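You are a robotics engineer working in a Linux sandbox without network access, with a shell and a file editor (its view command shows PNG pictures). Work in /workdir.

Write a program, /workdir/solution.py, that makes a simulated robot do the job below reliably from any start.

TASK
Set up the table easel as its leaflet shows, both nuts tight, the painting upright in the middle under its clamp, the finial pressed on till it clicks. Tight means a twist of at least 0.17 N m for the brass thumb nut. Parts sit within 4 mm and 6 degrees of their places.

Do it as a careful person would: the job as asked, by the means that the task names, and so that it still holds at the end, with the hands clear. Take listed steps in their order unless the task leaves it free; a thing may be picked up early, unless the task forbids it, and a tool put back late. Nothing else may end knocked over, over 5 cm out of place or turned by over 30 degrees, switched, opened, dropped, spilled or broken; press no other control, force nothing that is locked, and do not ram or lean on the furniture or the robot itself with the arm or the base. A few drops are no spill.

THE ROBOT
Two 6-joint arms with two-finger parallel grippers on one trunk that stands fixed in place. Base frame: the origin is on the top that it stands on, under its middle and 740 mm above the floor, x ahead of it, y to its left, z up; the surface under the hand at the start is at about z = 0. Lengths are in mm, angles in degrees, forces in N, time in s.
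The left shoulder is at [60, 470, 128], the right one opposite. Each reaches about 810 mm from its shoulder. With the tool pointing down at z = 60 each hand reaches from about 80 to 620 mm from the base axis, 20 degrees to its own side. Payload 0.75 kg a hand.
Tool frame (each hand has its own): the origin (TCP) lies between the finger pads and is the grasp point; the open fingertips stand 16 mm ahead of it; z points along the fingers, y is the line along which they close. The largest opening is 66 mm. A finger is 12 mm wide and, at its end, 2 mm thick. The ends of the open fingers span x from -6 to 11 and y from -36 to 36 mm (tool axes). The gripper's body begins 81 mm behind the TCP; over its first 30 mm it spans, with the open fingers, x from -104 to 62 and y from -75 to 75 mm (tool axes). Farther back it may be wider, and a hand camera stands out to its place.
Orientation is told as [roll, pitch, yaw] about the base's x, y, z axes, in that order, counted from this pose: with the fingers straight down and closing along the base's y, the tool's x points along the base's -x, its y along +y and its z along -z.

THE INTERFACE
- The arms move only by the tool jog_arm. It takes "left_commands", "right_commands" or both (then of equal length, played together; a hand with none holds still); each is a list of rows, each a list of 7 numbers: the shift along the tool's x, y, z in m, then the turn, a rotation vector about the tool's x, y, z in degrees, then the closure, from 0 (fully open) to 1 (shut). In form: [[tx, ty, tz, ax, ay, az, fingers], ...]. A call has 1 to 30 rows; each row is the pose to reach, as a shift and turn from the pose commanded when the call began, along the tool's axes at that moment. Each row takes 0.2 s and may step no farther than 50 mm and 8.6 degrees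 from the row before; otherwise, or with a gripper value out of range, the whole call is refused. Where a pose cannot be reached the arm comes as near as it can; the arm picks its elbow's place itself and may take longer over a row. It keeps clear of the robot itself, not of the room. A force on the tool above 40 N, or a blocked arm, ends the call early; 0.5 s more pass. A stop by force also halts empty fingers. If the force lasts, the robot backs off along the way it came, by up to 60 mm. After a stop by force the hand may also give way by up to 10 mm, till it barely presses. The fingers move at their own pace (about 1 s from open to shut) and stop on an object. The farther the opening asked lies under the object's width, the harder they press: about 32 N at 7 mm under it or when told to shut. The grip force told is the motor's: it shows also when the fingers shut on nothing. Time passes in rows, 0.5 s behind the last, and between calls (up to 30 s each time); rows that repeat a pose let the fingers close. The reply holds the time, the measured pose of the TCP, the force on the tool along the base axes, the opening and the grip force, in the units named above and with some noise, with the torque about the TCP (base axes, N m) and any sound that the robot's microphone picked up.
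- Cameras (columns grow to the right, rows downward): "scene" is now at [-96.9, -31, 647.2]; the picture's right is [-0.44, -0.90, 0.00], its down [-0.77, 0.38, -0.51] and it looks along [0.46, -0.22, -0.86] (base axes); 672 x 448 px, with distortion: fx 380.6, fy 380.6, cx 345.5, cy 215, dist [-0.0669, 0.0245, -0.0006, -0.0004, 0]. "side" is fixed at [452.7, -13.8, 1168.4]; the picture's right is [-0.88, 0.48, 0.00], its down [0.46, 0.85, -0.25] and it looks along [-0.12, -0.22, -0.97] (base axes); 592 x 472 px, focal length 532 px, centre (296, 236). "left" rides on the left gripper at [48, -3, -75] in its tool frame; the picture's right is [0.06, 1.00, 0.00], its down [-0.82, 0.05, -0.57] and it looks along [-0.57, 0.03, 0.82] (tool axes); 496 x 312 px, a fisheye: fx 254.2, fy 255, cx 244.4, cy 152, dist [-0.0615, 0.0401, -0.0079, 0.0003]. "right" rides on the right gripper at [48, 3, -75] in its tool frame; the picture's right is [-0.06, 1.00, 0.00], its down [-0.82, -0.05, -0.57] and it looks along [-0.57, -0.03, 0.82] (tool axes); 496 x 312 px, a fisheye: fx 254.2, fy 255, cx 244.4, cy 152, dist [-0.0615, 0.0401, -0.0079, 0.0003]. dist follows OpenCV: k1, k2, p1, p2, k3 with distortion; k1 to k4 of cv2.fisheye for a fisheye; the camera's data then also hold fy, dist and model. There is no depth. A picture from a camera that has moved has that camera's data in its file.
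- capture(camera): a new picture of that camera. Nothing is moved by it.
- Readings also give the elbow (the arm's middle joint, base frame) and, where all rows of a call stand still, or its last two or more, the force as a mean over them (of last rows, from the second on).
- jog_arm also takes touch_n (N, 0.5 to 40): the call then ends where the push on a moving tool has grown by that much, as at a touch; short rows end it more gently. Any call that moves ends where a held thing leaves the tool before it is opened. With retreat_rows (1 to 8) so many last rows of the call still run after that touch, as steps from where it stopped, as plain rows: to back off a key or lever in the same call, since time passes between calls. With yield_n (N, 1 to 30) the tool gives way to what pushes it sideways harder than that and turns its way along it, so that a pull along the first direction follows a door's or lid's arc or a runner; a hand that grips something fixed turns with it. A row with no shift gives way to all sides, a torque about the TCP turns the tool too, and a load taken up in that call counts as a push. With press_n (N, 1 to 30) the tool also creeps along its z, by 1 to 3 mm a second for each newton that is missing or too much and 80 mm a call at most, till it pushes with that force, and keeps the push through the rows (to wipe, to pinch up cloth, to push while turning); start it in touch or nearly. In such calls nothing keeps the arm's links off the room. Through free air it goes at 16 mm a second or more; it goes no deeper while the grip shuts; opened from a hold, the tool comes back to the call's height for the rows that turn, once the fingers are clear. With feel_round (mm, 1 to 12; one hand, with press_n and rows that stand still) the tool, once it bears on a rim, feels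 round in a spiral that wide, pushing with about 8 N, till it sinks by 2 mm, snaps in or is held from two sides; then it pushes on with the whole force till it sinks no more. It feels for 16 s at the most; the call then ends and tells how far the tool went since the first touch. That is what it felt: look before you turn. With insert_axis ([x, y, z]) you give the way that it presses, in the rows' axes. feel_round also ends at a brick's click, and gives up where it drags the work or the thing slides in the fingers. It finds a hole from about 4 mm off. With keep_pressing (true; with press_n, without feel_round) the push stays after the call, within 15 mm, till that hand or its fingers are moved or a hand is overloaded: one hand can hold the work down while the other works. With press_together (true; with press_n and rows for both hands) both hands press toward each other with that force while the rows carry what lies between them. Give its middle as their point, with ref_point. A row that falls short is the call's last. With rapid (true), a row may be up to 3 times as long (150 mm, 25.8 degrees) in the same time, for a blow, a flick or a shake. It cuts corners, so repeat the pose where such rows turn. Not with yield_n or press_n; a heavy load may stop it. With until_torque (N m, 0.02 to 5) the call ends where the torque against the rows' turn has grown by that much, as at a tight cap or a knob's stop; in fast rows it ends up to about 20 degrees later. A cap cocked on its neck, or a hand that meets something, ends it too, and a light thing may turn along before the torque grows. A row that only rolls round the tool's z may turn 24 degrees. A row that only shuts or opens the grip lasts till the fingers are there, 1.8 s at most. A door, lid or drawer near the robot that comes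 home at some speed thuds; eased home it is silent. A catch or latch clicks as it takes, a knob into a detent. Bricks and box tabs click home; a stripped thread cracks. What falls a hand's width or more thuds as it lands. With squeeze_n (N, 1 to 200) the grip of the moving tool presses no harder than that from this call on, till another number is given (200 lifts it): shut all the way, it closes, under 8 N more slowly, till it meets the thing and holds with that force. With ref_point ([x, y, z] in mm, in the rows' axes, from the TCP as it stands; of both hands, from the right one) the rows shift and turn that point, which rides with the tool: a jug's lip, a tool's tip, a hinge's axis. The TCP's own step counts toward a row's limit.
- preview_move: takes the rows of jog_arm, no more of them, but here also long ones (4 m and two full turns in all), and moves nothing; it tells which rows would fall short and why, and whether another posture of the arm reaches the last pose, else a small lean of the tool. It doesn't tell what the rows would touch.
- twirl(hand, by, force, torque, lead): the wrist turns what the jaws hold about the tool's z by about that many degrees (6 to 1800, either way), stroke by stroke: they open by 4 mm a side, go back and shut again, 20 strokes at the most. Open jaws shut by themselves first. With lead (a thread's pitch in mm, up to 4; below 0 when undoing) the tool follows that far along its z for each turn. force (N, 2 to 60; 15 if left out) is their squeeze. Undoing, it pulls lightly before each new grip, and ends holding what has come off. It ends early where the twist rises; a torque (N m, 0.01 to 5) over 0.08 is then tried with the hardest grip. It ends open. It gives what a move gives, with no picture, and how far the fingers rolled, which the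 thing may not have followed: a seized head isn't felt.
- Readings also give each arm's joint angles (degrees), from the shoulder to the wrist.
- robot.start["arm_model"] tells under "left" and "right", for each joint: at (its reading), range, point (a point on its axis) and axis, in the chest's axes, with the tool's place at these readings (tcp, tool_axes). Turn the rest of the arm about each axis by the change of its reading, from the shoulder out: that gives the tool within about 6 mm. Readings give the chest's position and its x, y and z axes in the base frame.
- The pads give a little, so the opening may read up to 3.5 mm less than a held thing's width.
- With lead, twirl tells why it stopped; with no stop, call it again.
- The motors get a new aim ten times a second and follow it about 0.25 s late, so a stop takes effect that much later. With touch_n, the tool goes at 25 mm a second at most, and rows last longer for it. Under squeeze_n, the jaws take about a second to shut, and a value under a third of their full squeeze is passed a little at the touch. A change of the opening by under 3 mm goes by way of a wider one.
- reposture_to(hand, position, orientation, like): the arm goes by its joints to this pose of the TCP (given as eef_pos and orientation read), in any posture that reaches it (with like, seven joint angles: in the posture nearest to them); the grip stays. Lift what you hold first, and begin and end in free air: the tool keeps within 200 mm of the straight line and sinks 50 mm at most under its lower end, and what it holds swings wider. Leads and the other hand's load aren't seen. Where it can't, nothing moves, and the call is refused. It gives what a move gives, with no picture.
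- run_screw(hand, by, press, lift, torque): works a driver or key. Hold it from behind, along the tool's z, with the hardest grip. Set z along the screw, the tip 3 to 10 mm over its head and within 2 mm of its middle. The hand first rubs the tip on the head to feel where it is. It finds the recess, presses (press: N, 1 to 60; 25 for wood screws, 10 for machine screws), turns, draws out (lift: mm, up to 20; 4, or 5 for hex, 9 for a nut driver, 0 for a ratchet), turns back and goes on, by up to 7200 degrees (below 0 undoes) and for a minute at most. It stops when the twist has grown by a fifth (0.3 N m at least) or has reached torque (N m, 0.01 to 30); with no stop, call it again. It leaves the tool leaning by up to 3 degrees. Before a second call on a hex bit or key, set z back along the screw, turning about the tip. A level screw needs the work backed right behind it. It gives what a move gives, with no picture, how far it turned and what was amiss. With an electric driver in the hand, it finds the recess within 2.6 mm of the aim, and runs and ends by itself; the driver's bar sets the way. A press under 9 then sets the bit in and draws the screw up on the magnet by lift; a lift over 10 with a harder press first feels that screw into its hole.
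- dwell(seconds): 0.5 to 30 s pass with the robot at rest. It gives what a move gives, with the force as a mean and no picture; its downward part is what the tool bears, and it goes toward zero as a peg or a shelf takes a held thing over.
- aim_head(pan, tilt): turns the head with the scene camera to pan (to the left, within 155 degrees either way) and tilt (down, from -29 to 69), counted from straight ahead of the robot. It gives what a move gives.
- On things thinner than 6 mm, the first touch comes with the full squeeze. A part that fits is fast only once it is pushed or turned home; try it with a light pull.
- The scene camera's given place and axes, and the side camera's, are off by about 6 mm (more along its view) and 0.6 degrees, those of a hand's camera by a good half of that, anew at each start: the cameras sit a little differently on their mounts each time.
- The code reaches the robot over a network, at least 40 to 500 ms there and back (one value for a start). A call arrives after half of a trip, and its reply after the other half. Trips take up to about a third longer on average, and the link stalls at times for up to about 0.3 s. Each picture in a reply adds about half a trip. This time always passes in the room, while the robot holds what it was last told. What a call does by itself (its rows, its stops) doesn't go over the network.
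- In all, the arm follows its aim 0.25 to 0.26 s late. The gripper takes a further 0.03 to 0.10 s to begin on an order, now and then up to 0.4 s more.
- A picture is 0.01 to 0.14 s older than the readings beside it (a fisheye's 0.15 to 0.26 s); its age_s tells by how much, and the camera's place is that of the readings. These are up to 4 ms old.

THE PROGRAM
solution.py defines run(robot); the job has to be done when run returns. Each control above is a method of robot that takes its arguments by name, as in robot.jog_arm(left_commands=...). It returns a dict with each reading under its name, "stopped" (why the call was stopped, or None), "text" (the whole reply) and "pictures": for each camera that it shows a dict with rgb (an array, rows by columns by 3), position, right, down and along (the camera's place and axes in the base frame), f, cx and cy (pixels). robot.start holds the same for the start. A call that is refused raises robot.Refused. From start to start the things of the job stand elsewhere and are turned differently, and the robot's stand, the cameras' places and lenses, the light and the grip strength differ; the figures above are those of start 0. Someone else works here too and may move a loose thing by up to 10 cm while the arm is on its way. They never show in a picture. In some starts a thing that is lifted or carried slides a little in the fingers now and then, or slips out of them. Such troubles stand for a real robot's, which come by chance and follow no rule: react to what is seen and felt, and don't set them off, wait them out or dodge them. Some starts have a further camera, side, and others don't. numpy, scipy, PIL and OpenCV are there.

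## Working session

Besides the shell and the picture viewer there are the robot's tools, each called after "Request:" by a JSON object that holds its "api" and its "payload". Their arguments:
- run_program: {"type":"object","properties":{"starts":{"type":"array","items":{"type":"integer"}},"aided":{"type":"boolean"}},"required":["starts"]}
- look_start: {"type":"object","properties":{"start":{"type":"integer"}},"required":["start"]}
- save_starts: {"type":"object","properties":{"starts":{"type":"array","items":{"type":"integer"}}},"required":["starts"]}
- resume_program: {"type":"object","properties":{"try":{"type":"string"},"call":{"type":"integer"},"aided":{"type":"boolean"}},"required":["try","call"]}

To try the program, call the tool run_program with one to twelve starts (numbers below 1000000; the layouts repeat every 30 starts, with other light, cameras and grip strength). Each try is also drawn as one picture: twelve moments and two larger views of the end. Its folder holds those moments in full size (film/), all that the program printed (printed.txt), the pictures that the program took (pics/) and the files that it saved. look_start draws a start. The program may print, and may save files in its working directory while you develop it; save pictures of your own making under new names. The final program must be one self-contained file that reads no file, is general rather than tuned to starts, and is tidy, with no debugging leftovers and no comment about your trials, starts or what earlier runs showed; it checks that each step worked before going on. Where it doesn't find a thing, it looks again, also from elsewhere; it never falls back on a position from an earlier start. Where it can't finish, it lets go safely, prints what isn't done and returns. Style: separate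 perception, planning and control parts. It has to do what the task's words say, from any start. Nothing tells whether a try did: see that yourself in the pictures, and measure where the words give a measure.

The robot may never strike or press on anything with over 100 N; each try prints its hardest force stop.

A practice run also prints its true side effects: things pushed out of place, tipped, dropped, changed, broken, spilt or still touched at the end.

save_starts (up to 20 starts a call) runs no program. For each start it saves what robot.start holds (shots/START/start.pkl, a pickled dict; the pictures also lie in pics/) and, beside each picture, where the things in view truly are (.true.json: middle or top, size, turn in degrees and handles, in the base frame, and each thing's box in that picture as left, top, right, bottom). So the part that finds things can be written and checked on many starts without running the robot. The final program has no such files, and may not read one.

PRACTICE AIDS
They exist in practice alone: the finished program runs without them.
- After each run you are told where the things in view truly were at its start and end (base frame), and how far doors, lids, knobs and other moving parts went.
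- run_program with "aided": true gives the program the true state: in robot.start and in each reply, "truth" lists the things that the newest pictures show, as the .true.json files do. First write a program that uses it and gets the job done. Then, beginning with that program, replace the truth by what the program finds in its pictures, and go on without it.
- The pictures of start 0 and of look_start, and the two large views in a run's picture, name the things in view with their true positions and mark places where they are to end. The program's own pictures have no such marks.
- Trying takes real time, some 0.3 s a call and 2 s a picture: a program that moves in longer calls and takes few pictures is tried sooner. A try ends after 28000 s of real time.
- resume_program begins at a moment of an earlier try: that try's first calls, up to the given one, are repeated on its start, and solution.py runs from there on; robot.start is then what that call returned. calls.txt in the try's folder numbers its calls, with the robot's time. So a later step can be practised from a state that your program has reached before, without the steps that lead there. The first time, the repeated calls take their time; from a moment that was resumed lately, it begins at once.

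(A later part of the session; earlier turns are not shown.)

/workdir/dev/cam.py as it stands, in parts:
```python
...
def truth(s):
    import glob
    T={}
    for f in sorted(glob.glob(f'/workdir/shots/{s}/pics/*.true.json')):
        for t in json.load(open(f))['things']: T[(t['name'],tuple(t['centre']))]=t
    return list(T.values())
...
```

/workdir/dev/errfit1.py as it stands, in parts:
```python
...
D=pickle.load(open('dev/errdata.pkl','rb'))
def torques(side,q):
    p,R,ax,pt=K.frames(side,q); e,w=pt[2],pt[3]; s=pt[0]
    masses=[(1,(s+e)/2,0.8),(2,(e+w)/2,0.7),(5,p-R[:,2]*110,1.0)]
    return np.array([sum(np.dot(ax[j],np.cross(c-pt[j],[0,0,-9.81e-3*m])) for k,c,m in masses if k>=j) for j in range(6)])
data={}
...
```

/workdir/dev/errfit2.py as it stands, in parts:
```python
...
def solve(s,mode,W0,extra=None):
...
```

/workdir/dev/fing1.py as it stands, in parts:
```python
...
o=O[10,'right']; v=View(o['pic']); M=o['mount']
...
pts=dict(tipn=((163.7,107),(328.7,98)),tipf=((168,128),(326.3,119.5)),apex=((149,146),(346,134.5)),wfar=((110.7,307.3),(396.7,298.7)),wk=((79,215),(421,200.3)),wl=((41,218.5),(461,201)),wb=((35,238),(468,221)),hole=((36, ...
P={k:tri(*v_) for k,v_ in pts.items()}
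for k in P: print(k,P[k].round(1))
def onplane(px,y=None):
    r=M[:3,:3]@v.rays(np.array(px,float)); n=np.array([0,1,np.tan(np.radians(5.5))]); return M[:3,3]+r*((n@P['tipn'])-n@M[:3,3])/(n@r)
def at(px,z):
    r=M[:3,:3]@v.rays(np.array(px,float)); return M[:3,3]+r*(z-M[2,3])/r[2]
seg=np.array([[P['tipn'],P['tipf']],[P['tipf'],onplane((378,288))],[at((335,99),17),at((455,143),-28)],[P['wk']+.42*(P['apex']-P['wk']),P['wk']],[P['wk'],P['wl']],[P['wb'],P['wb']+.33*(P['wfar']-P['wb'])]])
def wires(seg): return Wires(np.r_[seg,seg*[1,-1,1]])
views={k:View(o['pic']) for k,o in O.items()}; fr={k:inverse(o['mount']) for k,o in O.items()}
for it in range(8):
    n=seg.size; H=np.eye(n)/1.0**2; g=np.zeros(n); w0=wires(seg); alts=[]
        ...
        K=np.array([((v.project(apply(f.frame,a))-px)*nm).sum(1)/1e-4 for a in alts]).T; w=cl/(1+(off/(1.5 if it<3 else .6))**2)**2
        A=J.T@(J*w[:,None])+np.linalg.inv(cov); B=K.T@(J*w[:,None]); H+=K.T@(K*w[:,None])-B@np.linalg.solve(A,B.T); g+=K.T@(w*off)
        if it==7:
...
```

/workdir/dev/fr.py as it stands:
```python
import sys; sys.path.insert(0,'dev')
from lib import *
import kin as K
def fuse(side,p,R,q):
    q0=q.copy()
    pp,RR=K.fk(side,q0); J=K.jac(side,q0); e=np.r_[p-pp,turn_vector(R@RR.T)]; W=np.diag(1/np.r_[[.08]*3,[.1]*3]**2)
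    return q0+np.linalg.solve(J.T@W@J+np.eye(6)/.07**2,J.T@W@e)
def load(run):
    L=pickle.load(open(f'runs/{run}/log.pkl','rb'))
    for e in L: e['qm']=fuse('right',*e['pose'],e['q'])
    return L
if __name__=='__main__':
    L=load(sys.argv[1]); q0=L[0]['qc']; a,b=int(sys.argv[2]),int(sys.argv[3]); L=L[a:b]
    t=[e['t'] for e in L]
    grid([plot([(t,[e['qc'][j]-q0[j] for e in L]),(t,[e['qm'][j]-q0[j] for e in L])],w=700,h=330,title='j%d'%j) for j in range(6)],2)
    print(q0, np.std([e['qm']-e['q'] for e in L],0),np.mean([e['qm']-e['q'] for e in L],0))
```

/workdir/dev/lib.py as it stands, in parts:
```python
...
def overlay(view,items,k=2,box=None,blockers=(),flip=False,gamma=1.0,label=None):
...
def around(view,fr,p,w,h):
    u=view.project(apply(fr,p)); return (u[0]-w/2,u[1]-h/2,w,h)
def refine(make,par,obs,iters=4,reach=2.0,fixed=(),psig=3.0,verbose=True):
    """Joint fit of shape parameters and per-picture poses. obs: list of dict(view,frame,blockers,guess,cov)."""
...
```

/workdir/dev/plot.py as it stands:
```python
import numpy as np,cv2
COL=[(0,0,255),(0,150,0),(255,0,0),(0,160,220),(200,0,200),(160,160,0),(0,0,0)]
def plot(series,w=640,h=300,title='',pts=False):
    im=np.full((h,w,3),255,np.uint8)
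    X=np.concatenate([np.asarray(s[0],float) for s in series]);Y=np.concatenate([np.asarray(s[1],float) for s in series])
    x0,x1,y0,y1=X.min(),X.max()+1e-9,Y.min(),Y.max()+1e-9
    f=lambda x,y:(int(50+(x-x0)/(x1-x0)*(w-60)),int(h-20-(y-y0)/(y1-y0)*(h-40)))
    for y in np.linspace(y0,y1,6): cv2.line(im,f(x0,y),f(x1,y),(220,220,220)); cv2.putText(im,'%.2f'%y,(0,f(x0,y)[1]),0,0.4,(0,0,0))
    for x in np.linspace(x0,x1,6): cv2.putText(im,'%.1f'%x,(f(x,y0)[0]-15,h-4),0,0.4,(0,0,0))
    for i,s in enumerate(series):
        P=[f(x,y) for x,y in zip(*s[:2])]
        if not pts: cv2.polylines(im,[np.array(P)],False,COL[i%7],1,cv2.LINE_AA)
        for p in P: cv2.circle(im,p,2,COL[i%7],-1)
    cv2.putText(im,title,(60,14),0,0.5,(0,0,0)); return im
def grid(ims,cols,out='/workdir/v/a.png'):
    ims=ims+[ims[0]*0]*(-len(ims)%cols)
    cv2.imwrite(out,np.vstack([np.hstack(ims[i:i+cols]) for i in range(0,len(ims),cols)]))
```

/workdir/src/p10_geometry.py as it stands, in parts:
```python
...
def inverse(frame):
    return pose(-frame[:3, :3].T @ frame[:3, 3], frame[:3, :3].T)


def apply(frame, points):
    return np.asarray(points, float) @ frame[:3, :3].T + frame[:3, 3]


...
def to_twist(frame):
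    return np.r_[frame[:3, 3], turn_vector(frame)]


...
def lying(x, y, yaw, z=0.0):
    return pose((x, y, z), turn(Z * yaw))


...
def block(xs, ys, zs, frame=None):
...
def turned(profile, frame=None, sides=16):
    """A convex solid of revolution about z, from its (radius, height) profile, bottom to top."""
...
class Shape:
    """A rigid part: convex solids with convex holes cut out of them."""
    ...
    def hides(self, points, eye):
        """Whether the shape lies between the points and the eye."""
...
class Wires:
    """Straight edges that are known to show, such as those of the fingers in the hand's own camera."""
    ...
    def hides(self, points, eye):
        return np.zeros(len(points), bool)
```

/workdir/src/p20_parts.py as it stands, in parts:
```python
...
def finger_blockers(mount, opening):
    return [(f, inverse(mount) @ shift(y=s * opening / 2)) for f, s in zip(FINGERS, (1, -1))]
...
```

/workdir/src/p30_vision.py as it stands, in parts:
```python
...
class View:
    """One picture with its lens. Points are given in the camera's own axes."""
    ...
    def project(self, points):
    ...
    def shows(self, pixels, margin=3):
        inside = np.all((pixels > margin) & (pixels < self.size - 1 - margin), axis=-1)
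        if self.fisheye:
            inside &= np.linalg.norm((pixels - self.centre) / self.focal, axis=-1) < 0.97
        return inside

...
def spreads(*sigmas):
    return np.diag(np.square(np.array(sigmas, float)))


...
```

View /workdir/v/a.png

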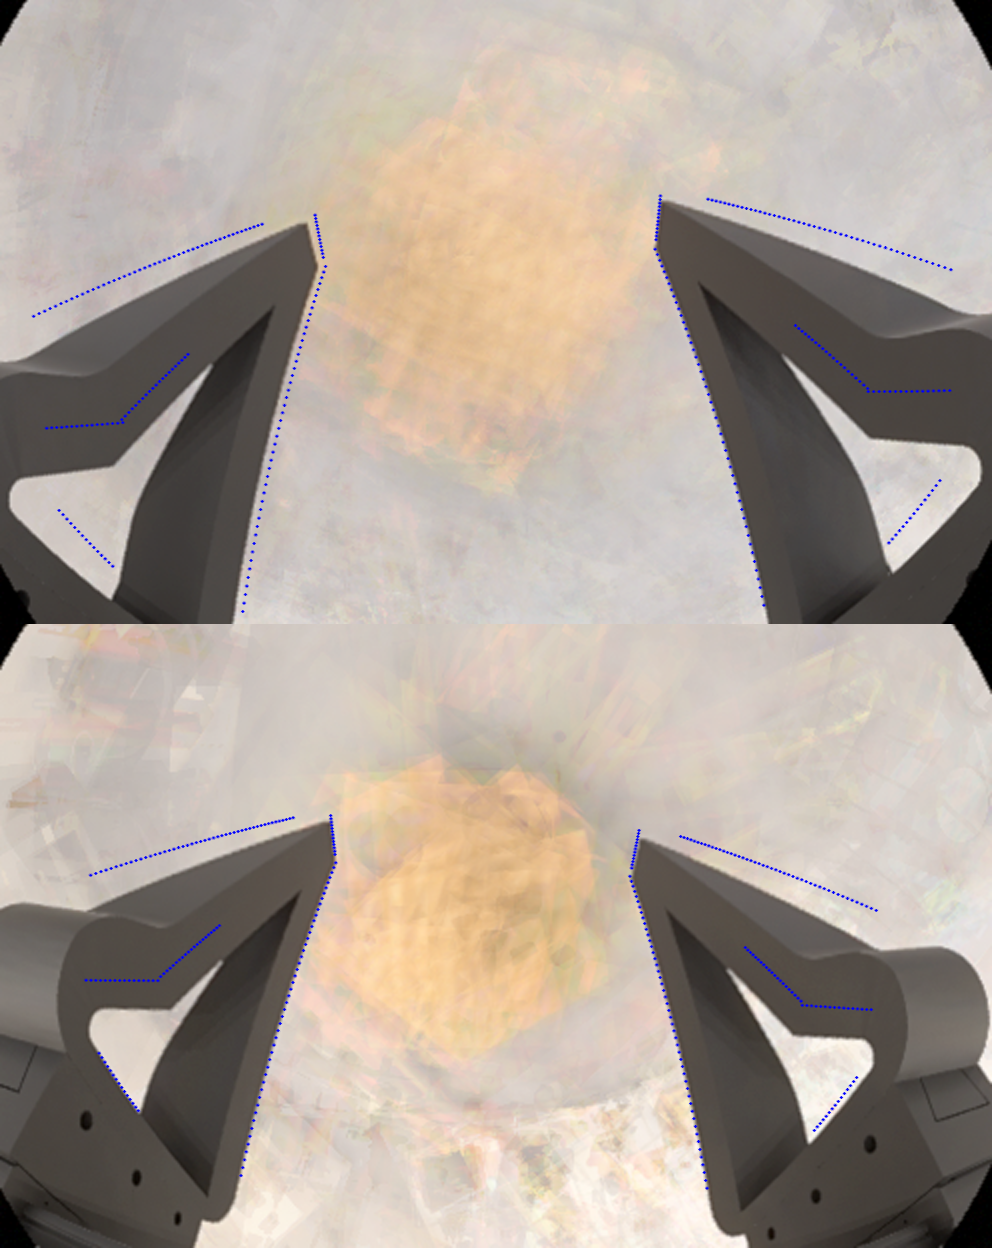

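```bash
cd /workdir && python3 - <<'E'
s=open('dev/fing1.py').read()
s=s.replace("for k in P: print(k,P[k].round(1))\n","P['tipn']=np.array([8.4,33.2,19])\n")
s=s.replace("seg=np.array([[P['tipn']","P={k:onplane(v_[1]) for k,v_ in pts.items()}\nfor k in P: print(k,P[k].round(1))\nseg=np.array([[P['tipn']")
s=s.replace("[at((335,99),17),at((455,143),-28)]","[at((335,99),17),at((455,143),-22)]")
open('dev/fing1.py','w').write(s)
E
python3 dev/fing1.py
```

```text
tipn [ 8.6 33.5 15.5]
tipf [-1.1 33.5 15.8]
apex [ 2.7 35.3 -2.6]
wfar [-16.4  40.3 -55.1]
wk [ 10.9  39.2 -43.3]
wl [ 19.3  40.1 -52.3]
wb [ 17.8  40.4 -56. ]
hole [ 12.5  41.  -61.8]
hole2 [  0.8  41.  -61.7]
bend [ 20.   38.8 -39.1]
(23, 'right') 0.39 rms 0.14 [-0.32  0.02 -0.22 -0.01 -0.03 -0.05] [-0.62 -0.01 -0.24 -0.03  0.13 -0.12] [0.15 0.08 0.08 0.17 0.22 0.21]
(23, 'left') 0.34 rms 0.18 [-0.65 -0.22  0.37  0.01 -0.06 -0.03] [-0.53 -0.41  0.49  0.02 -0.21 -0.28] [0.15 0.08 0.1  0.18 0.24 0.21]
(10, 'right') 0.34 rms 0.13 [-0.62  0.03 -0.14 -0.01 -0.04 -0.  ] [-0.82 -0.02 -0.14 -0.06  0.07 -0.05] [0.14 0.1  0.08 0.18 0.23 0.24]
(10, 'left') 0.3 rms 0.18 [ 0.99 -0.43  0.07  0.02  0.07 -0.02] [ 1.38 -0.75  0.13 -0.05 -0.18 -0.18] [0.14 0.11 0.09 0.17 0.25 0.23]
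(0, 'right') 0.4 rms 0.11 [-0.23  0.19 -0.15 -0.01 -0.01  0.01] [-0.03  0.38 -0.14  0.16 -0.12  0.06] [0.14 0.09 0.08 0.17 0.23 0.24]
(0, 'left') 0.12 rms 0.23 [-0.95  0.16  0.31 -0.01 -0.07  0.  ] [-1.61 -1.18 -0.02  0.   -0.08 -0.04] [0.16 0.08 0.1  0.19 0.26 0.21]
(5, 'right') 0.36 rms 0.18 [ 0.27  0.35 -0.32 -0.02 -0.01 -0.07] [ 0.47  0.21 -0.31 -0.14 -0.13 -0.12] [0.15 0.1  0.08 0.17 0.23 0.24]
(5, 'left') 0.35 rms 0.17 [ 0.14 -0.31 -0.09  0.02  0.01 -0.05] [ 0.27 -0.16 -0.12  0.2  -0.06 -0.09] [0.16 0.08 0.1  0.19 0.26 0.2 ]
(13, 'right') 0.29 rms 0.13 [ 0.2   0.14 -0.19 -0.01  0.02  0.01] [ 0.29  0.05 -0.24 -0.16 -0.02  0.02] [0.14 0.11 0.26 0.2  0.25 0.24]
(13, 'left') 0.06 rms 0.16 [-0.03 -0.01  0.01  0.   -0.   -0.  ] [-0.15  1.68 -0.12  0.29 -0.14 -0.14] [0.49 0.32 0.64 0.29 0.3  0.3 ]
(17, 'right') 0.34 rms 0.21 [ 0.23  0.55 -0.08 -0.02 -0.01 -0.09] [-0.19  0.87 -0.11  0.23  0.2  -0.26] [0.15 0.09 0.08 0.19 0.25 0.22]
(17, 'left') 0.33 rms 0.20 [-0.49 -0.31  0.99  0.02 -0.02  0.03] [-0.79 -0.91  1.37 -0.18  0.17  0.06] [0.14 0.11 0.1  0.17 0.22 0.24]
[[[8.57, 0.48, 18.16], [-1.17, 0.26, 17.55]], [[3.89, 2.23, 14.13], [-18.85, 8.56, -49.28]], [[12.16, 7.19, 20.08], [17.53, 36.97, -21.25]], [[9.44, 8.67, -25.51], [14.14, 8.56, -42.5]], [[13.43, 5.73, -41.01], [21.88, 6.64, -50.01]], [[17.81, 10.05, -54.0], [6.49, 9.64, -54.26]]]
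```

View /workdir/v/a.png

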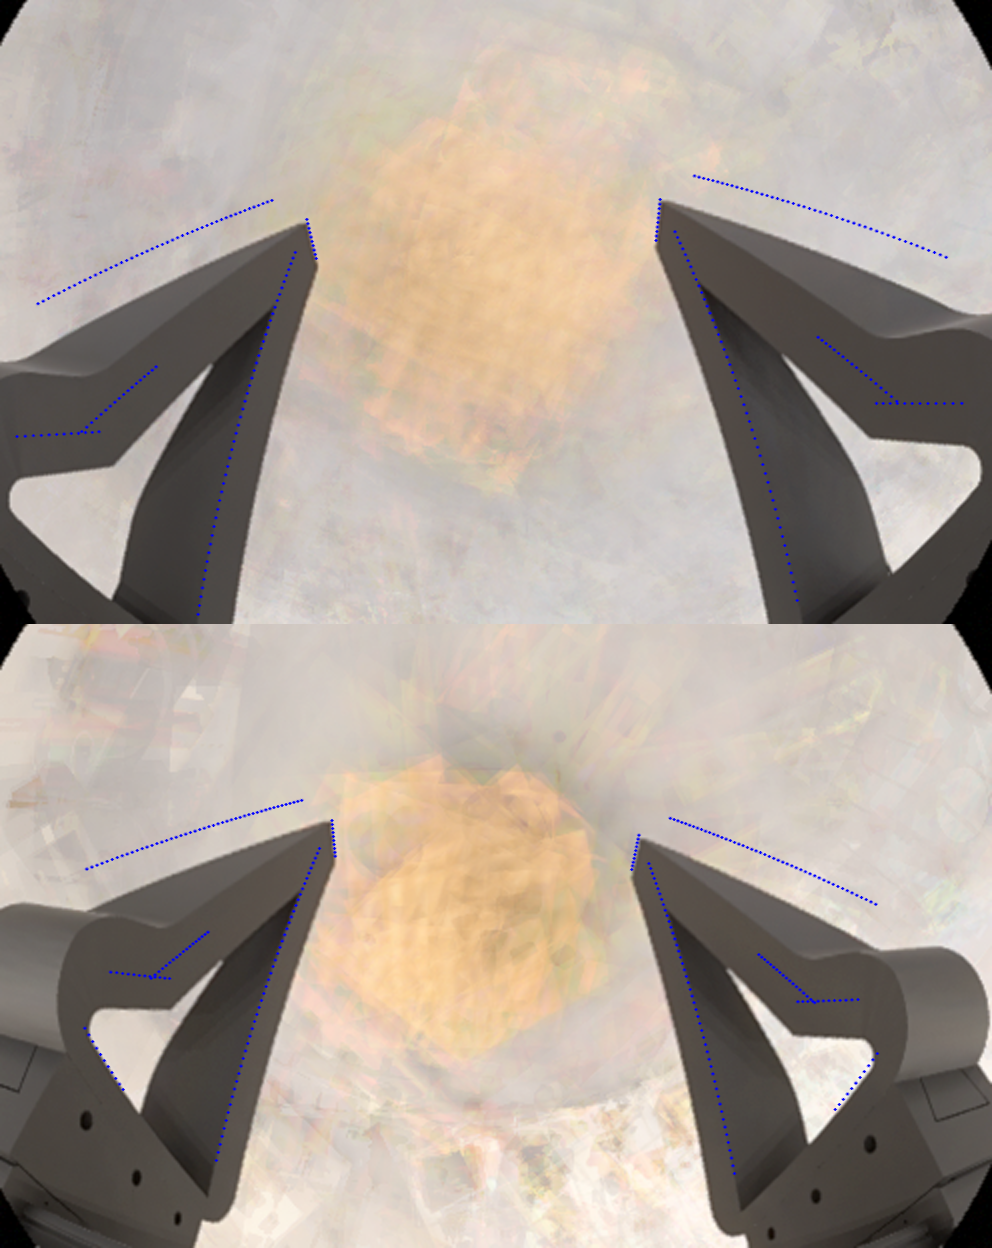

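```bash
cd /workdir && python3 - <<'E'
s=open('dev/fing1.py').read()
s=s.replace("g+=K.T@(w*off)","g+=K.T@(w*off)-B@np.linalg.solve(A,J.T@(w*off)-np.linalg.solve(cov,to_twist(inverse(guess)@f.frame)))").replace("range(8)","range(12)").replace("it==7","it==11").replace("for k in P: print(k,P[k].round(1))\n","")
open('dev/fing1.py','w').write(s)
s=open('dev/lib.py').read()
s=s.replace("g+=K.T@(w*off)","g+=K.T@(w*off)-B@np.linalg.solve(A,J.T@(w*off)-np.linalg.solve(o['cov'],to_twist(inverse(o['guess'])@fr)))")
open('dev/lib.py','w').write(s)
E
python3 dev/fing1.py
```

```text
(23, 'right') 0.97 rms 0.12 [-0.44  0.16 -0.39 -0.   -0.02  0.02] [-0.53  0.17 -0.4  -0.    0.03  0.02] [0.05 0.05 0.07 0.09 0.09 0.08]
(23, 'left') 0.98 rms 0.18 [-0.69 -0.33  0.45 -0.01 -0.03 -0.27] [-0.66 -0.3   0.42  0.   -0.09 -0.38] [0.05 0.05 0.07 0.1  0.09 0.09]
(10, 'right') 0.98 rms 0.14 [-0.72  0.22 -0.46  0.01 -0.    0.08] [-0.87  0.23 -0.48  0.02  0.09  0.08] [0.04 0.05 0.07 0.08 0.08 0.08]
(10, 'left') 0.99 rms 0.16 [ 1.15 -0.49 -0.3  -0.02  0.01 -0.18] [ 1.32 -0.55 -0.27 -0.06 -0.11 -0.22] [0.04 0.05 0.06 0.08 0.08 0.07]
(0, 'right') 0.98 rms 0.12 [-0.39  0.37 -0.46 -0.01 -0.    0.12] [-0.37  0.41 -0.46  0.02 -0.01  0.15] [0.04 0.05 0.06 0.08 0.08 0.08]
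(0, 'left') 0.98 rms 0.17 [-1.59 -1.08 -0.14 -0.   -0.07 -0.11] [-1.76 -1.16 -0.15 -0.07  0.01 -0.16] [0.05 0.05 0.06 0.1  0.09 0.08]
(5, 'right') 0.98 rms 0.12 [ 0.2   0.52 -0.69 -0.01  0.   -0.05] [ 0.22  0.51 -0.71 -0.03 -0.01 -0.05] [0.04 0.05 0.07 0.08 0.08 0.08]
(5, 'left') 0.99 rms 0.17 [ 0.19 -0.26 -0.18  0.01 -0.01 -0.15] [ 0.34 -0.21 -0.19  0.05 -0.1  -0.19] [0.05 0.05 0.07 0.1  0.09 0.09]
(13, 'right') 1.0 rms 0.12 [ 0.12  0.22 -0.58 -0.02  0.03  0.14] [ 0.13  0.19 -0.6  -0.05  0.04  0.16] [0.04 0.05 0.09 0.07 0.08 0.07]
(13, 'left') 0.98 rms 0.16 [ 0.45  0.62  2.11  0.03  0.07 -0.04] [ 0.41  0.71  2.19  0.14  0.1  -0.05] [0.05 0.05 0.11 0.08 0.08 0.07]
(17, 'right') 0.98 rms 0.16 [-0.03  0.68 -0.34  0.01  0.08 -0.17] [-0.4   0.77 -0.36  0.09  0.27 -0.23] [0.05 0.05 0.07 0.09 0.08 0.08]
(17, 'left') 0.98 rms 0.14 [-0.4  -0.58  0.98  0.05 -0.04 -0.03] [-0.45 -0.59  1.    0.05 -0.02 -0.04] [0.04 0.05 0.06 0.07 0.08 0.08]
[[[8.52, 0.35, 17.51], [-1.18, -0.04, 16.44]], [[-3.0, 0.53, 16.44], [-24.69, 6.27, -47.38]], [[6.24, 6.42, 18.35], [16.06, 25.2, -28.59]], [[4.78, 7.09, -26.55], [8.69, 7.96, -43.65]], [[10.22, 7.52, -43.8], [18.56, 9.23, -52.8]], [[17.83, 8.6, -55.02], [6.51, 8.44, -55.13]]]
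```

```bash
cd /workdir && cat >> src/p20_parts.py <<'E'
FINGER_LINES = np.array([[[8.52, 33.35, 17.51], [-1.18, 32.96, 16.44]], [[-3.0, 33.53, 16.44], [-24.69, 39.27, -47.38]],
                         [[6.24, 39.42, 18.35], [16.06, 58.2, -28.59]], [[4.78, 40.09, -26.55], [8.69, 40.96, -43.65]],
                         [[10.22, 40.52, -43.8], [18.56, 42.23, -52.8]], [[17.83, 41.6, -55.02], [6.51, 41.44, -55.13]]])
OPEN_FINGERS = Wires(np.r_[FINGER_LINES, FINGER_LINES * (1, -1, 1)])
E
cat dev/mos.py; ls runs/005_start2/pics | grep png | tr '\n' ' '; python3 dev/mos.py 005 83 140 3 0.9
```

```text
import cv2,numpy as np,glob,sys,os
def mosaic(fs,out,cols=4,k=1.0):
    ims=[]
    for f in fs:
        im=cv2.imread(f)
        if 'right' in os.path.basename(f) or 'left' in os.path.basename(f): im=im[::-1,::-1]
        im=cv2.resize(im,(int(496*k),int(312*k)),interpolation=cv2.INTER_CUBIC)
        cv2.putText(im,os.path.basename(f)[:-4],(5,18),0,0.6,(0,0,255),2); ims.append(im)
    ims+=[ims[0]*0]*(-len(ims)%cols)
    cv2.imwrite(out,np.vstack([np.hstack(ims[i:i+cols]) for i in range(0,len(ims),cols)]))
if __name__=='__main__':
    run=glob.glob(f'/workdir/runs/{sys.argv[1]}*')[0]; a,b=int(sys.argv[2]),int(sys.argv[3])
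    fs=[f for f in sorted(glob.glob(run+'/pics/*.png')) if not os.path.basename(f).startswith('000')][a:b]
    mosaic(fs,'/workdir/v/a.png',int(sys.argv[4]) if len(sys.argv)>4 else 4,float(sys.argv[5]) if len(sys.argv)>5 else 1)
000_left.png 000_right.png 000_scene.png 000_side.png 003_right.png 005_right.png 008_right.png 013_right.png 015_right.png 018_right.png 020_right.png 023_right.png 025_right.png 027_right.png 030_right.png 032_right.png 034_right.png 037_right.png 042_right.png 044_right.png 049_right.png 052_right.png 054_right.png 056_right.png 059_right.png 064_right.png 069_right.png 077_left.png 079_left.png 082_left.png 086_left.png 091_left.png Traceback (most recent call last):
  File "/workdir/dev/mos.py", line 14, in <module>
    mosaic(fs,'/workdir/v/a.png',int(sys.argv[4]) if len(sys.argv)>4 else 4,float(sys.argv[5]) if len(sys.argv)>5 else 1)
    ~~~~~~^^^^^^^^^^^^^^^^^^^^^^^^^^^^^^^^^^^^^^^^^^^^^^^^^^^^^^^^^^^^^^^^^^^^^^^^^^^^^^^^^^^^^^^^^^^^^^^^^^^^^^^^^^^^^^^
  File "/workdir/dev/mos.py", line 9, in mosaic
    ims+=[ims[0]*0]*(-len(ims)%cols)
          ~~~^^^
IndexError: list index out of range
```

View /workdir/v/a.png

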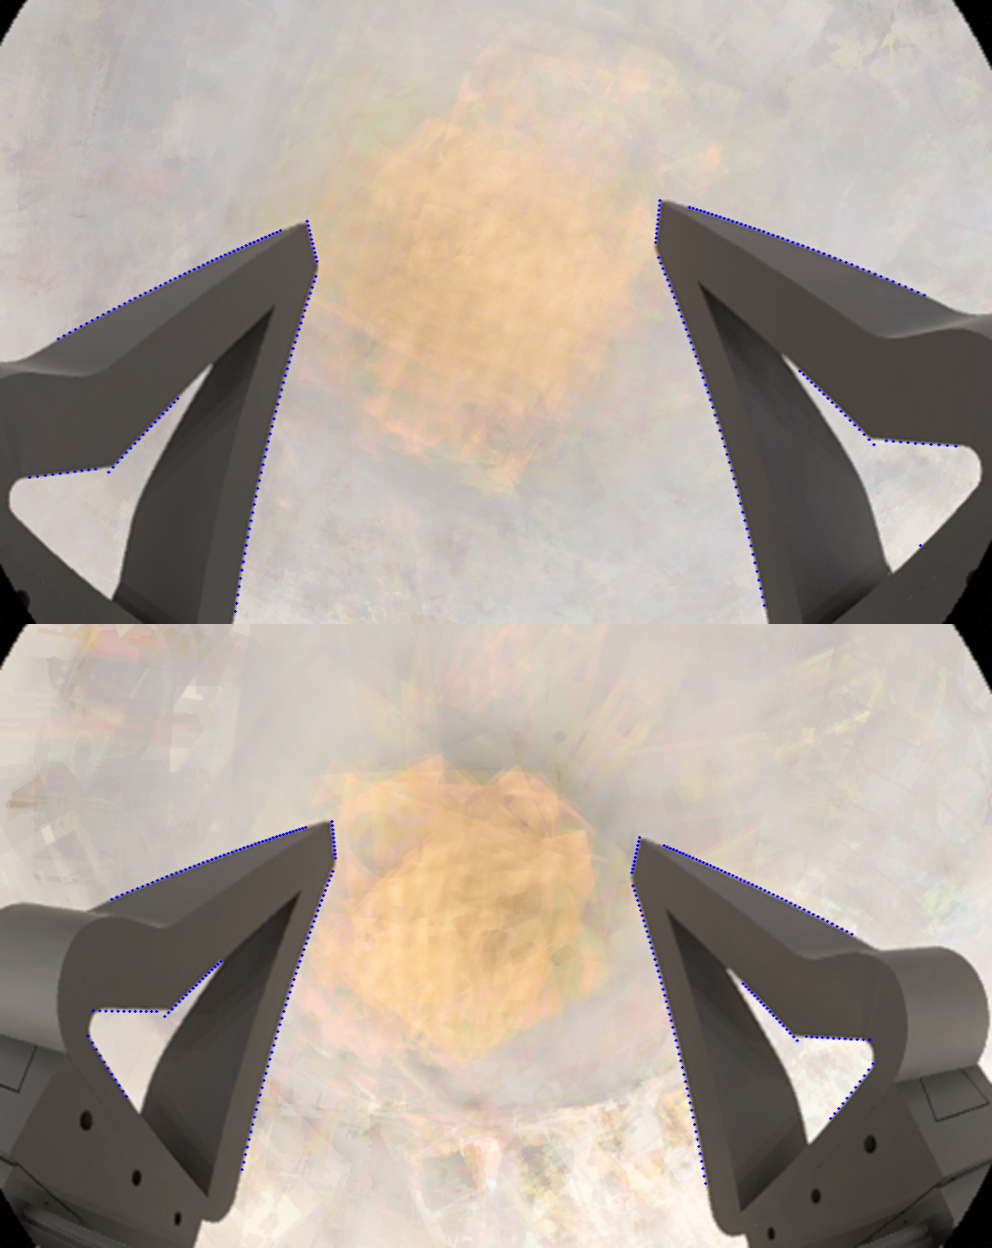

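```bash
cd /workdir && cat > dev/surv.py <<'E'
import sys; sys.path.insert(0,'/workdir/dev')
from lib import *
_D=pickle.load(open('/workdir/dev/errdata.pkl','rb')); _O=pickle.load(open('/workdir/dev/fing.pkl','rb'))
def shots(s):
    log=pickle.load(open(f'/workdir/runs/008_start{s}/log.pkl','rb'))['log']; out=[]
    for e,r in zip(log,_D[s]):
        if r['share']<0.7: continue
        out.append(dict(pic=e['pic'],cam=r['W']@inverse(r['frame']),side=e['side'],bl=finger_blockers(_O[s,e['side']]['mount'],66),s=s))
    return out
_v0=View(shots(10)[0]['pic'])
def best(S,W,pts,n):
    c=[]
    for o in S:
        fr=inverse(o['cam'])@W; P=apply(fr,pts); px=_v0.project(P)
        if not _v0.shows(px,8).all(): continue
        if any(f.hides(apply(inverse(g),P),inverse(g)[:3,3]).any() for f,g in o['bl']): continue
        c.append((np.linalg.norm(P.mean(0)),o))
    c.sort(key=lambda x:x[0]); return [o for d,o in c[:n]]
def T(s,name): return [t for t in C.truth(s) if name in t['name']]
def Wof(t): return lying(t['centre'][0],t['centre'][1],t['yaw'],t['foot_top_z'][0])
if __name__=='__main__':
    ims=[]
    for s in (13,17,23,5):
        S=shots(s); W=Wof(sorted(T(s,'post'),key=lambda t:t['centre'][0])[0])
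        for o in best(S,W,[[0,-110,0],[0,130,0],[0,0,150]],1): ims.append(overlay(View(o['pic']),[],k=2,flip=True,box=around(_v0,inverse(o['cam'])@W,[0,0,50],340,240)))
    grid(ims,2)
E
python3 dev/surv.py
```

```text
(no output)
```

View /workdir/v/a.png

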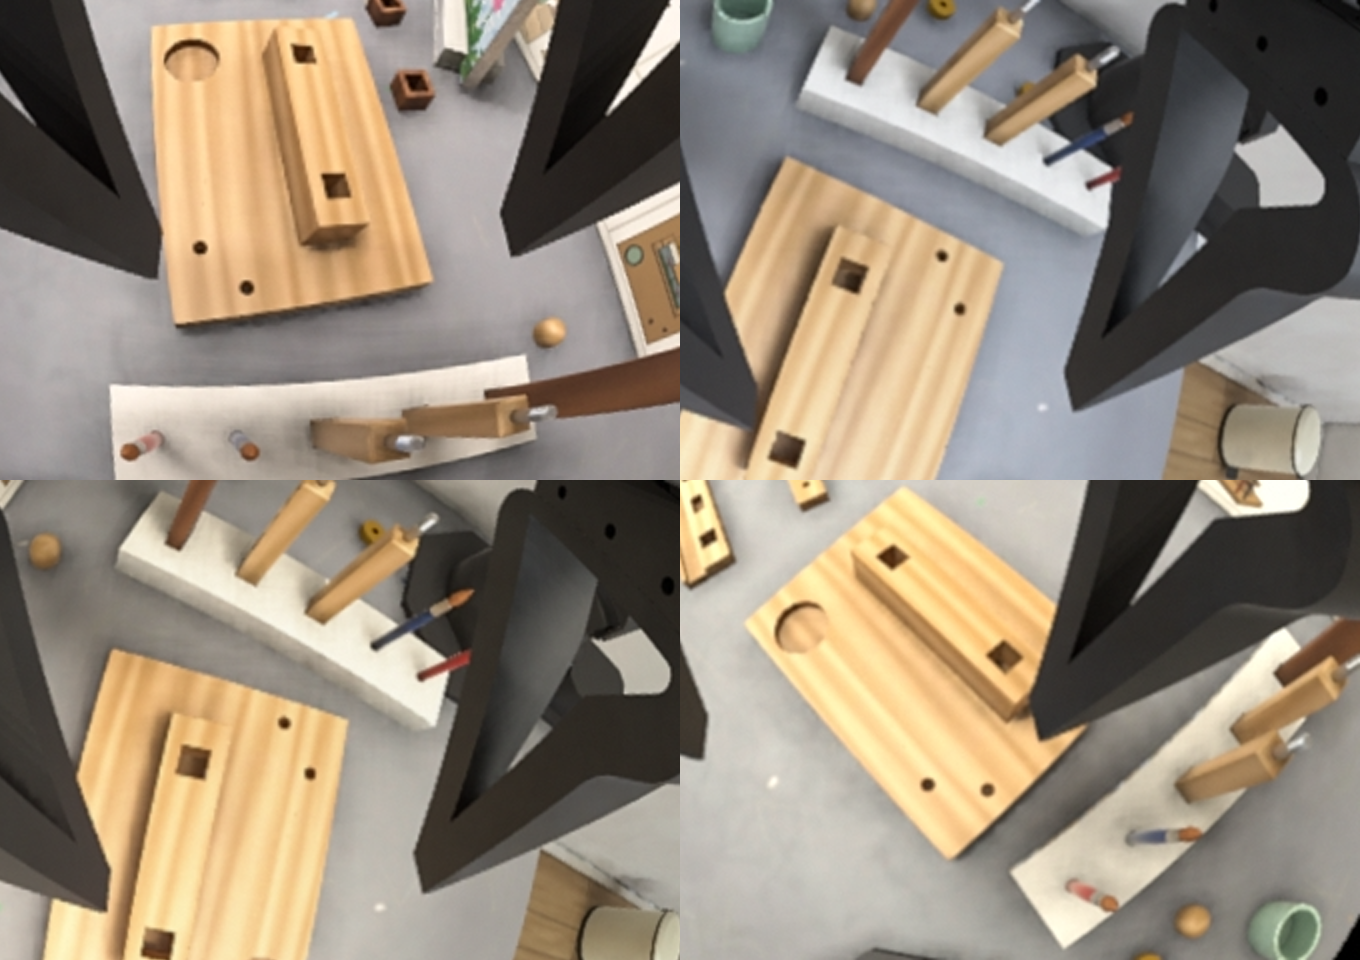

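```bash
cd /workdir && cat > dev/fit_d.py <<'E'
from surv import *
import inspect
def rack(y0=-125,y1=140,w=56,h=32): return Shape([block((-w/2,w/2),(y0,y1),(-6,h-6))])
def post(h=129,w=16,d=6,H=155,tip=3,dt=3): return Shape([bar(w,w,(30,h)),turned([(d/2,h),(d/2,H-tip),(dt/2,H)])])
def mast(h=186,w=22,t=12,d=8,H=200): return Shape([bar(w,t,(30,h)),rod(d,(h,H))])
def brush(d0=6,d1=8,h1=90,d2=6.5,h2=108,d3=7,h3=115,d4=2,H=128): return Shape([turned([(d0/2,30),(d1/2,h1)]),turned([(d1/2,h1),(d2/2,h2)]),turned([(d2/2,h2),(d3/2,h3),(d4/2,H)])])
def dipper(d0=38,d1=40,H=38,di=34): return Shape([turned([(d0/2,0),(d1/2,H)])],[rod(di,(4,H))])
def nut(d=24,h0=0,H=14,dh=6): return Shape([rod(d,(h0,H))],[rod(dh,(0,H))])
def finial(r0=9,r1=11,r2=10.3,r3=7.5,r4=3): return Shape([turned([(r0,0),(r1,7),(r2,13),(r3,18),(r4,21)])])
def do(make,name,pts,n=4,pick=None,fixed=(),crop=(110,110),k=3,sig=(.7,.7,.2,.3,.3,1),starts=(13,17,23,5,0,10),reach=2.5,show=4,iters=6):
    par={k:v.default for k,v in inspect.signature(make).parameters.items()}; sh=make(); obs=[]
    for s in starts:
        S=shots(s); ts=sorted(T(s,name),key=lambda t:t['centre'][0])
        for t in (ts if pick is None else [ts[pick]]):
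            W=Wof(t)
            for o in best(S,W,pts,n):
                g=inverse(o['cam'])@W; obs.append(dict(view=View(o['pic']),frame=g,guess=g,cov=spreads(*sig),blockers=o['bl']))
    print(name,len(obs),end=' ')
    par=refine(make,par,obs,iters=iters,reach=reach,fixed=fixed); sh=make(**par); print('   share',np.mean([o['fit'].share for o in obs]).round(2))
    obs.sort(key=lambda o:np.linalg.norm(apply(o['frame'],sh.centre)))
    return [overlay(o['view'],[(sh,o['frame'])][:i%2],k=k,box=around(o['view'],o['frame'],sh.centre,*crop),blockers=o['blockers'],flip=True) for o in obs[:show//2] for i in (0,1)]
if __name__=='__main__':
    ims=[]
    do(rack,'post',[[0,-120,0],[0,130,0]],pick=0,reach=7,iters=10)
    ims+=do(post,'post',[[0,0,30],[0,0,155]],2)
    ims+=do(mast,'mast',[[0,0,100],[0,0,200]],3)
    ims+=do(brush,'brush',[[0,0,30],[0,0,128]],2)
    ims+=do(dipper,'dipper',[[0,0,0],[0,0,40]],3)
    grid(ims,4)
    do(nut,'nut',[[0,0,0],[0,0,14]],2); do(finial,'finial',[[0,0,0],[0,0,21]],3)
E
cd dev && time python3 fit_d.py
```

```text
post 24 y0=-119.16(0.16)  y1=140.55(0.18)  w=60.03(0.11)  h=26.30(0.11)
   share 0.86
post 24 h=126.72(0.22)  w=15.64(0.04)  d=5.30(0.09)  H=153.86(0.23)  tip=1.00(0.41)  dt=3.99(0.17)
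   share 0.79
mast 13 h=186.73(0.19)  w=21.76(0.12)  t=11.83(0.11)  d=6.75(0.16)  H=198.25(0.20)
   share 0.81
brush 24 d0=7.27(0.11)  d1=7.27(0.10)  h1=87.12(2.32)  d2=6.00(0.16)  h2=107.14(1.49)  d3=7.10(0.23)  h3=115.19(0.62)  d4=0.91(0.15)  H=127.45(0.22)
   share 0.84
dipper 18 d0=38.73(0.29)  d1=40.19(0.18)  H=36.70(0.14)  di=32.66(0.17)
   share 0.66
nut 24 d=22.71(0.10)  h0=-1.69(0.31)  H=12.66(0.19)  dh=6.44(0.18)
   share 0.76
finial 18 r0=9.17(0.16)  r1=9.65(0.23)  r2=9.81(0.30)  r3=6.28(0.45)  r4=3.76(0.21)
   share 0.45
real	0m39.157s
user	0m37.568s
sys	0m2.308s
```

View /workdir/v/a.png

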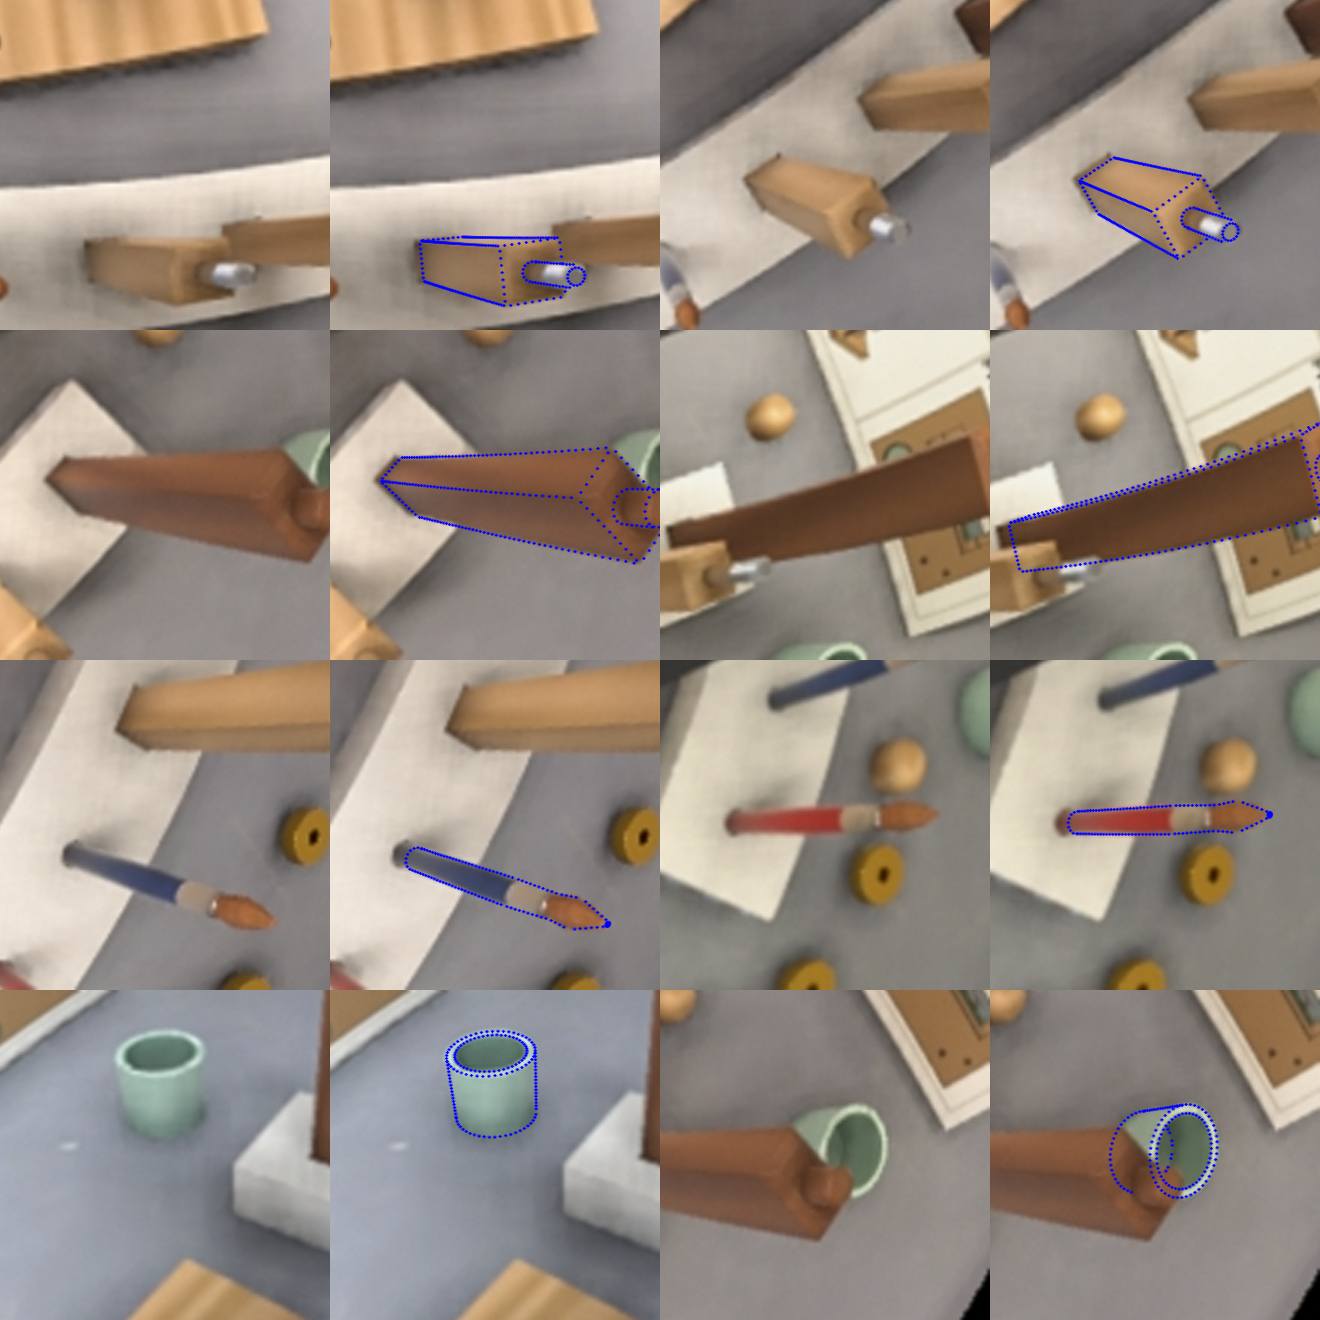

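```bash
cd /workdir && cat > dev/errfit3.py <<'E'
import sys; sys.path.insert(0,'dev')
from errfit2 import *
from fr import fuse
for (s,side),rs in data.items():
    for r in rs: r['qr']=fuse(side,r['T'][:3,3],r['T'][:3,:3],r['q']); r['M']=NOMINAL_MOUNT[side]
for s in D: solve(s,'off',D[s][0]['W'])
# friction
for s in (10,0,5,13,17):
  for side in ('right','left'):
    rs=[r for r in D[s] if r['side']==side]; q=np.array([r['q'] for r in rs]); qc=np.array([r['qc'] for r in rs]); tau=np.array([torques(side,x) for x in q])
    d=np.diff(qc,axis=0); dq=(q-qc)[1:]; tau=tau[1:]; o=[]
    for j in range(6):
        g=abs(d[:,j])>4; sg=np.sign(d[g,j])
        if j==1: A=np.c_[tau[g,j]/5.7,-sg*tau[g,j]/5.7]
        else: A=np.c_[sg*0+1,-sg]
        c=np.linalg.lstsq(A,dq[g,j],rcond=None)[0]; o.append('%5.2f %4.2f (%.2f)'%(*c,np.std(dq[g,j]-A@c)))
    print(s,side[0],' | '.join(o))
E
python3 dev/errfit3.py
```

```text
23 med 0.81 out 0 R off [-0.7 -0.1  0.2  1.8  0.3  0.7] mt [ 1.7  1.9 -3.  -0.  -0.2 -0.2] L off [ 0.6  0.3 -0.2 -2.7  0.6 -3.2] mt [ 0.9  1.3 -6.1 -0.1  0.4  0.4]
     c [0. 0. 0. 0. 0. 0.] b [0. 0. 0. 0. 0. 0.] res [0.34 0.47 0.33 0.11 0.09 0.08 0.28 0.23 0.24 0.09 0.1  0.08]
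10 med 0.86 out 2 R off [ 0.9  0.3  0.1 -2.7 -0.3  0.9] mt [-0.4 -0.   1.5  0.1 -0.1 -0. ] L off [ 1.1  0.4 -0.4 -3.   0.1 -4.8] mt [ 0.1  0.2  6.8 -0.   0.3  0.3]
     c [0. 0. 0. 0. 0. 0.] b [0. 0. 0. 0. 0. 0.] res [0.41 0.61 0.45 0.15 0.09 0.06 0.31 0.27 0.31 0.09 0.14 0.06]
0 med 0.94 out 0 R off [-0.8  0.3 -0.  -0.6  2.3 -2. ] mt [ 3.3 -0.6  1.8 -0.3  0.1 -0.1] L off [ 0.  -0.3  0.2  0.5 -0.2 -1.6] mt [ 4.   2.6 -3.4 -0.1  0.2  0.1]
     c [0. 0. 0. 0. 0. 0.] b [0. 0. 0. 0. 0. 0.] res [0.51 0.55 0.47 0.12 0.15 0.07 0.37 0.3  0.5  0.15 0.11 0.07]
5 med 0.72 out 0 R off [-0.3  0.1 -0.   1.4 -0.5 -1.3] mt [ 0.1 -0.9  3.4  0.1  0.  -0. ] L off [ 1.   0.2  0.1 -3.2 -0.7  2.4] mt [ 2.  -0.8 -6.9 -0.4  0.2 -0. ]
     c [0. 0. 0. 0. 0. 0.] b [0. 0. 0. 0. 0. 0.] res [0.45 0.43 0.36 0.1  0.07 0.07 0.3  0.27 0.28 0.07 0.1  0.07]
13 med 0.99 out 2 R off [-0.1  0.3  0.2 -2.5  1.2 -1.2] mt [ 1.1 -2.4  8.6  0.2  0.1 -0. ] L off [ 0.1 -0.1  0.1  2.8 -3.  -0.1] mt [ 0.6 -2.6  8.8 -0.3  0.2  0.1]
     c [0. 0. 0. 0. 0. 0.] b [0. 0. 0. 0. 0. 0.] res [0.44 0.48 0.57 0.12 0.08 0.08 0.33 0.28 0.41 0.08 0.12 0.08]
17 med 0.90 out 1 R off [-1.1 -0.1  0.5  2.5 -0.3  3.2] mt [ 2.8  0.4 -2.1 -0.3 -0.2 -0.1] L off [-0.4 -0.4  0.8  1.2 -1.2 -0.7] mt [ 0.7 -2.1  4.5  0.2 -0.2 -0.1]
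     c [0. 0. 0. 0. 0. 0.] b [0. 0. 0. 0. 0. 0.] res [0.58 0.62 0.48 0.17 0.1  0.07 0.28 0.28 0.34 0.1  0.17 0.07]
10 r -0.04 0.17 (0.15) |  1.17 0.81 (0.33) |  0.24 0.30 (0.22) |  0.02 0.17 (0.15) |  0.06 0.24 (0.23) | -0.12 0.21 (0.17)
10 l  0.01 0.17 (0.13) |  0.74 0.63 (0.77) |  0.56 0.36 (0.73) |  0.00 0.26 (0.12) |  0.04 -0.17 (0.30) | -0.05 0.16 (0.12)
0 r  0.05 0.08 (0.19) |  1.22 1.17 (0.32) |  0.40 0.51 (0.23) | -0.02 0.14 (0.19) | -0.00 0.28 (0.17) | -0.09 0.21 (0.21)
0 l  0.00 0.15 (0.10) |  1.22 0.63 (0.48) | -0.27 -0.11 (0.84) |  0.02 0.12 (0.14) |  0.30 0.18 (0.49) | -0.00 0.04 (0.17)
5 r -0.03 0.15 (0.09) |  1.22 1.18 (0.17) |  0.39 0.43 (0.17) |  0.01 0.16 (0.15) | -0.05 0.25 (0.15) | -0.13 0.21 (0.15)
5 l -0.01 0.18 (0.05) |  1.08 0.65 (0.26) |  0.17 0.08 (0.44) | -0.00 0.20 (0.12) |  0.12 0.03 (0.30) | -0.11 0.05 (0.11)
13 r -0.07 0.13 (0.13) |  1.15 0.89 (0.37) |  0.42 0.33 (0.40) |  0.05 0.12 (0.16) | -0.04 0.18 (0.28) | -0.15 0.19 (0.18)
13 l  0.08 0.18 (0.07) |  0.77 0.63 (0.81) |  0.31 0.10 (0.66) | -0.07 0.29 (0.16) |  0.09 0.19 (0.22) | -0.01 0.23 (0.18)
17 r  0.03 0.16 (0.10) |  1.13 0.89 (0.29) |  0.35 0.45 (0.26) | -0.03 0.17 (0.15) |  0.03 0.16 (0.19) | -0.08 0.15 (0.22)
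17 l  0.02 0.20 (0.06) |  0.89 0.82 (0.22) |  0.80 0.48 (0.58) | -0.10 0.18 (0.12) | -0.36 0.08 (0.32) | -0.10 0.17 (0.18)
```

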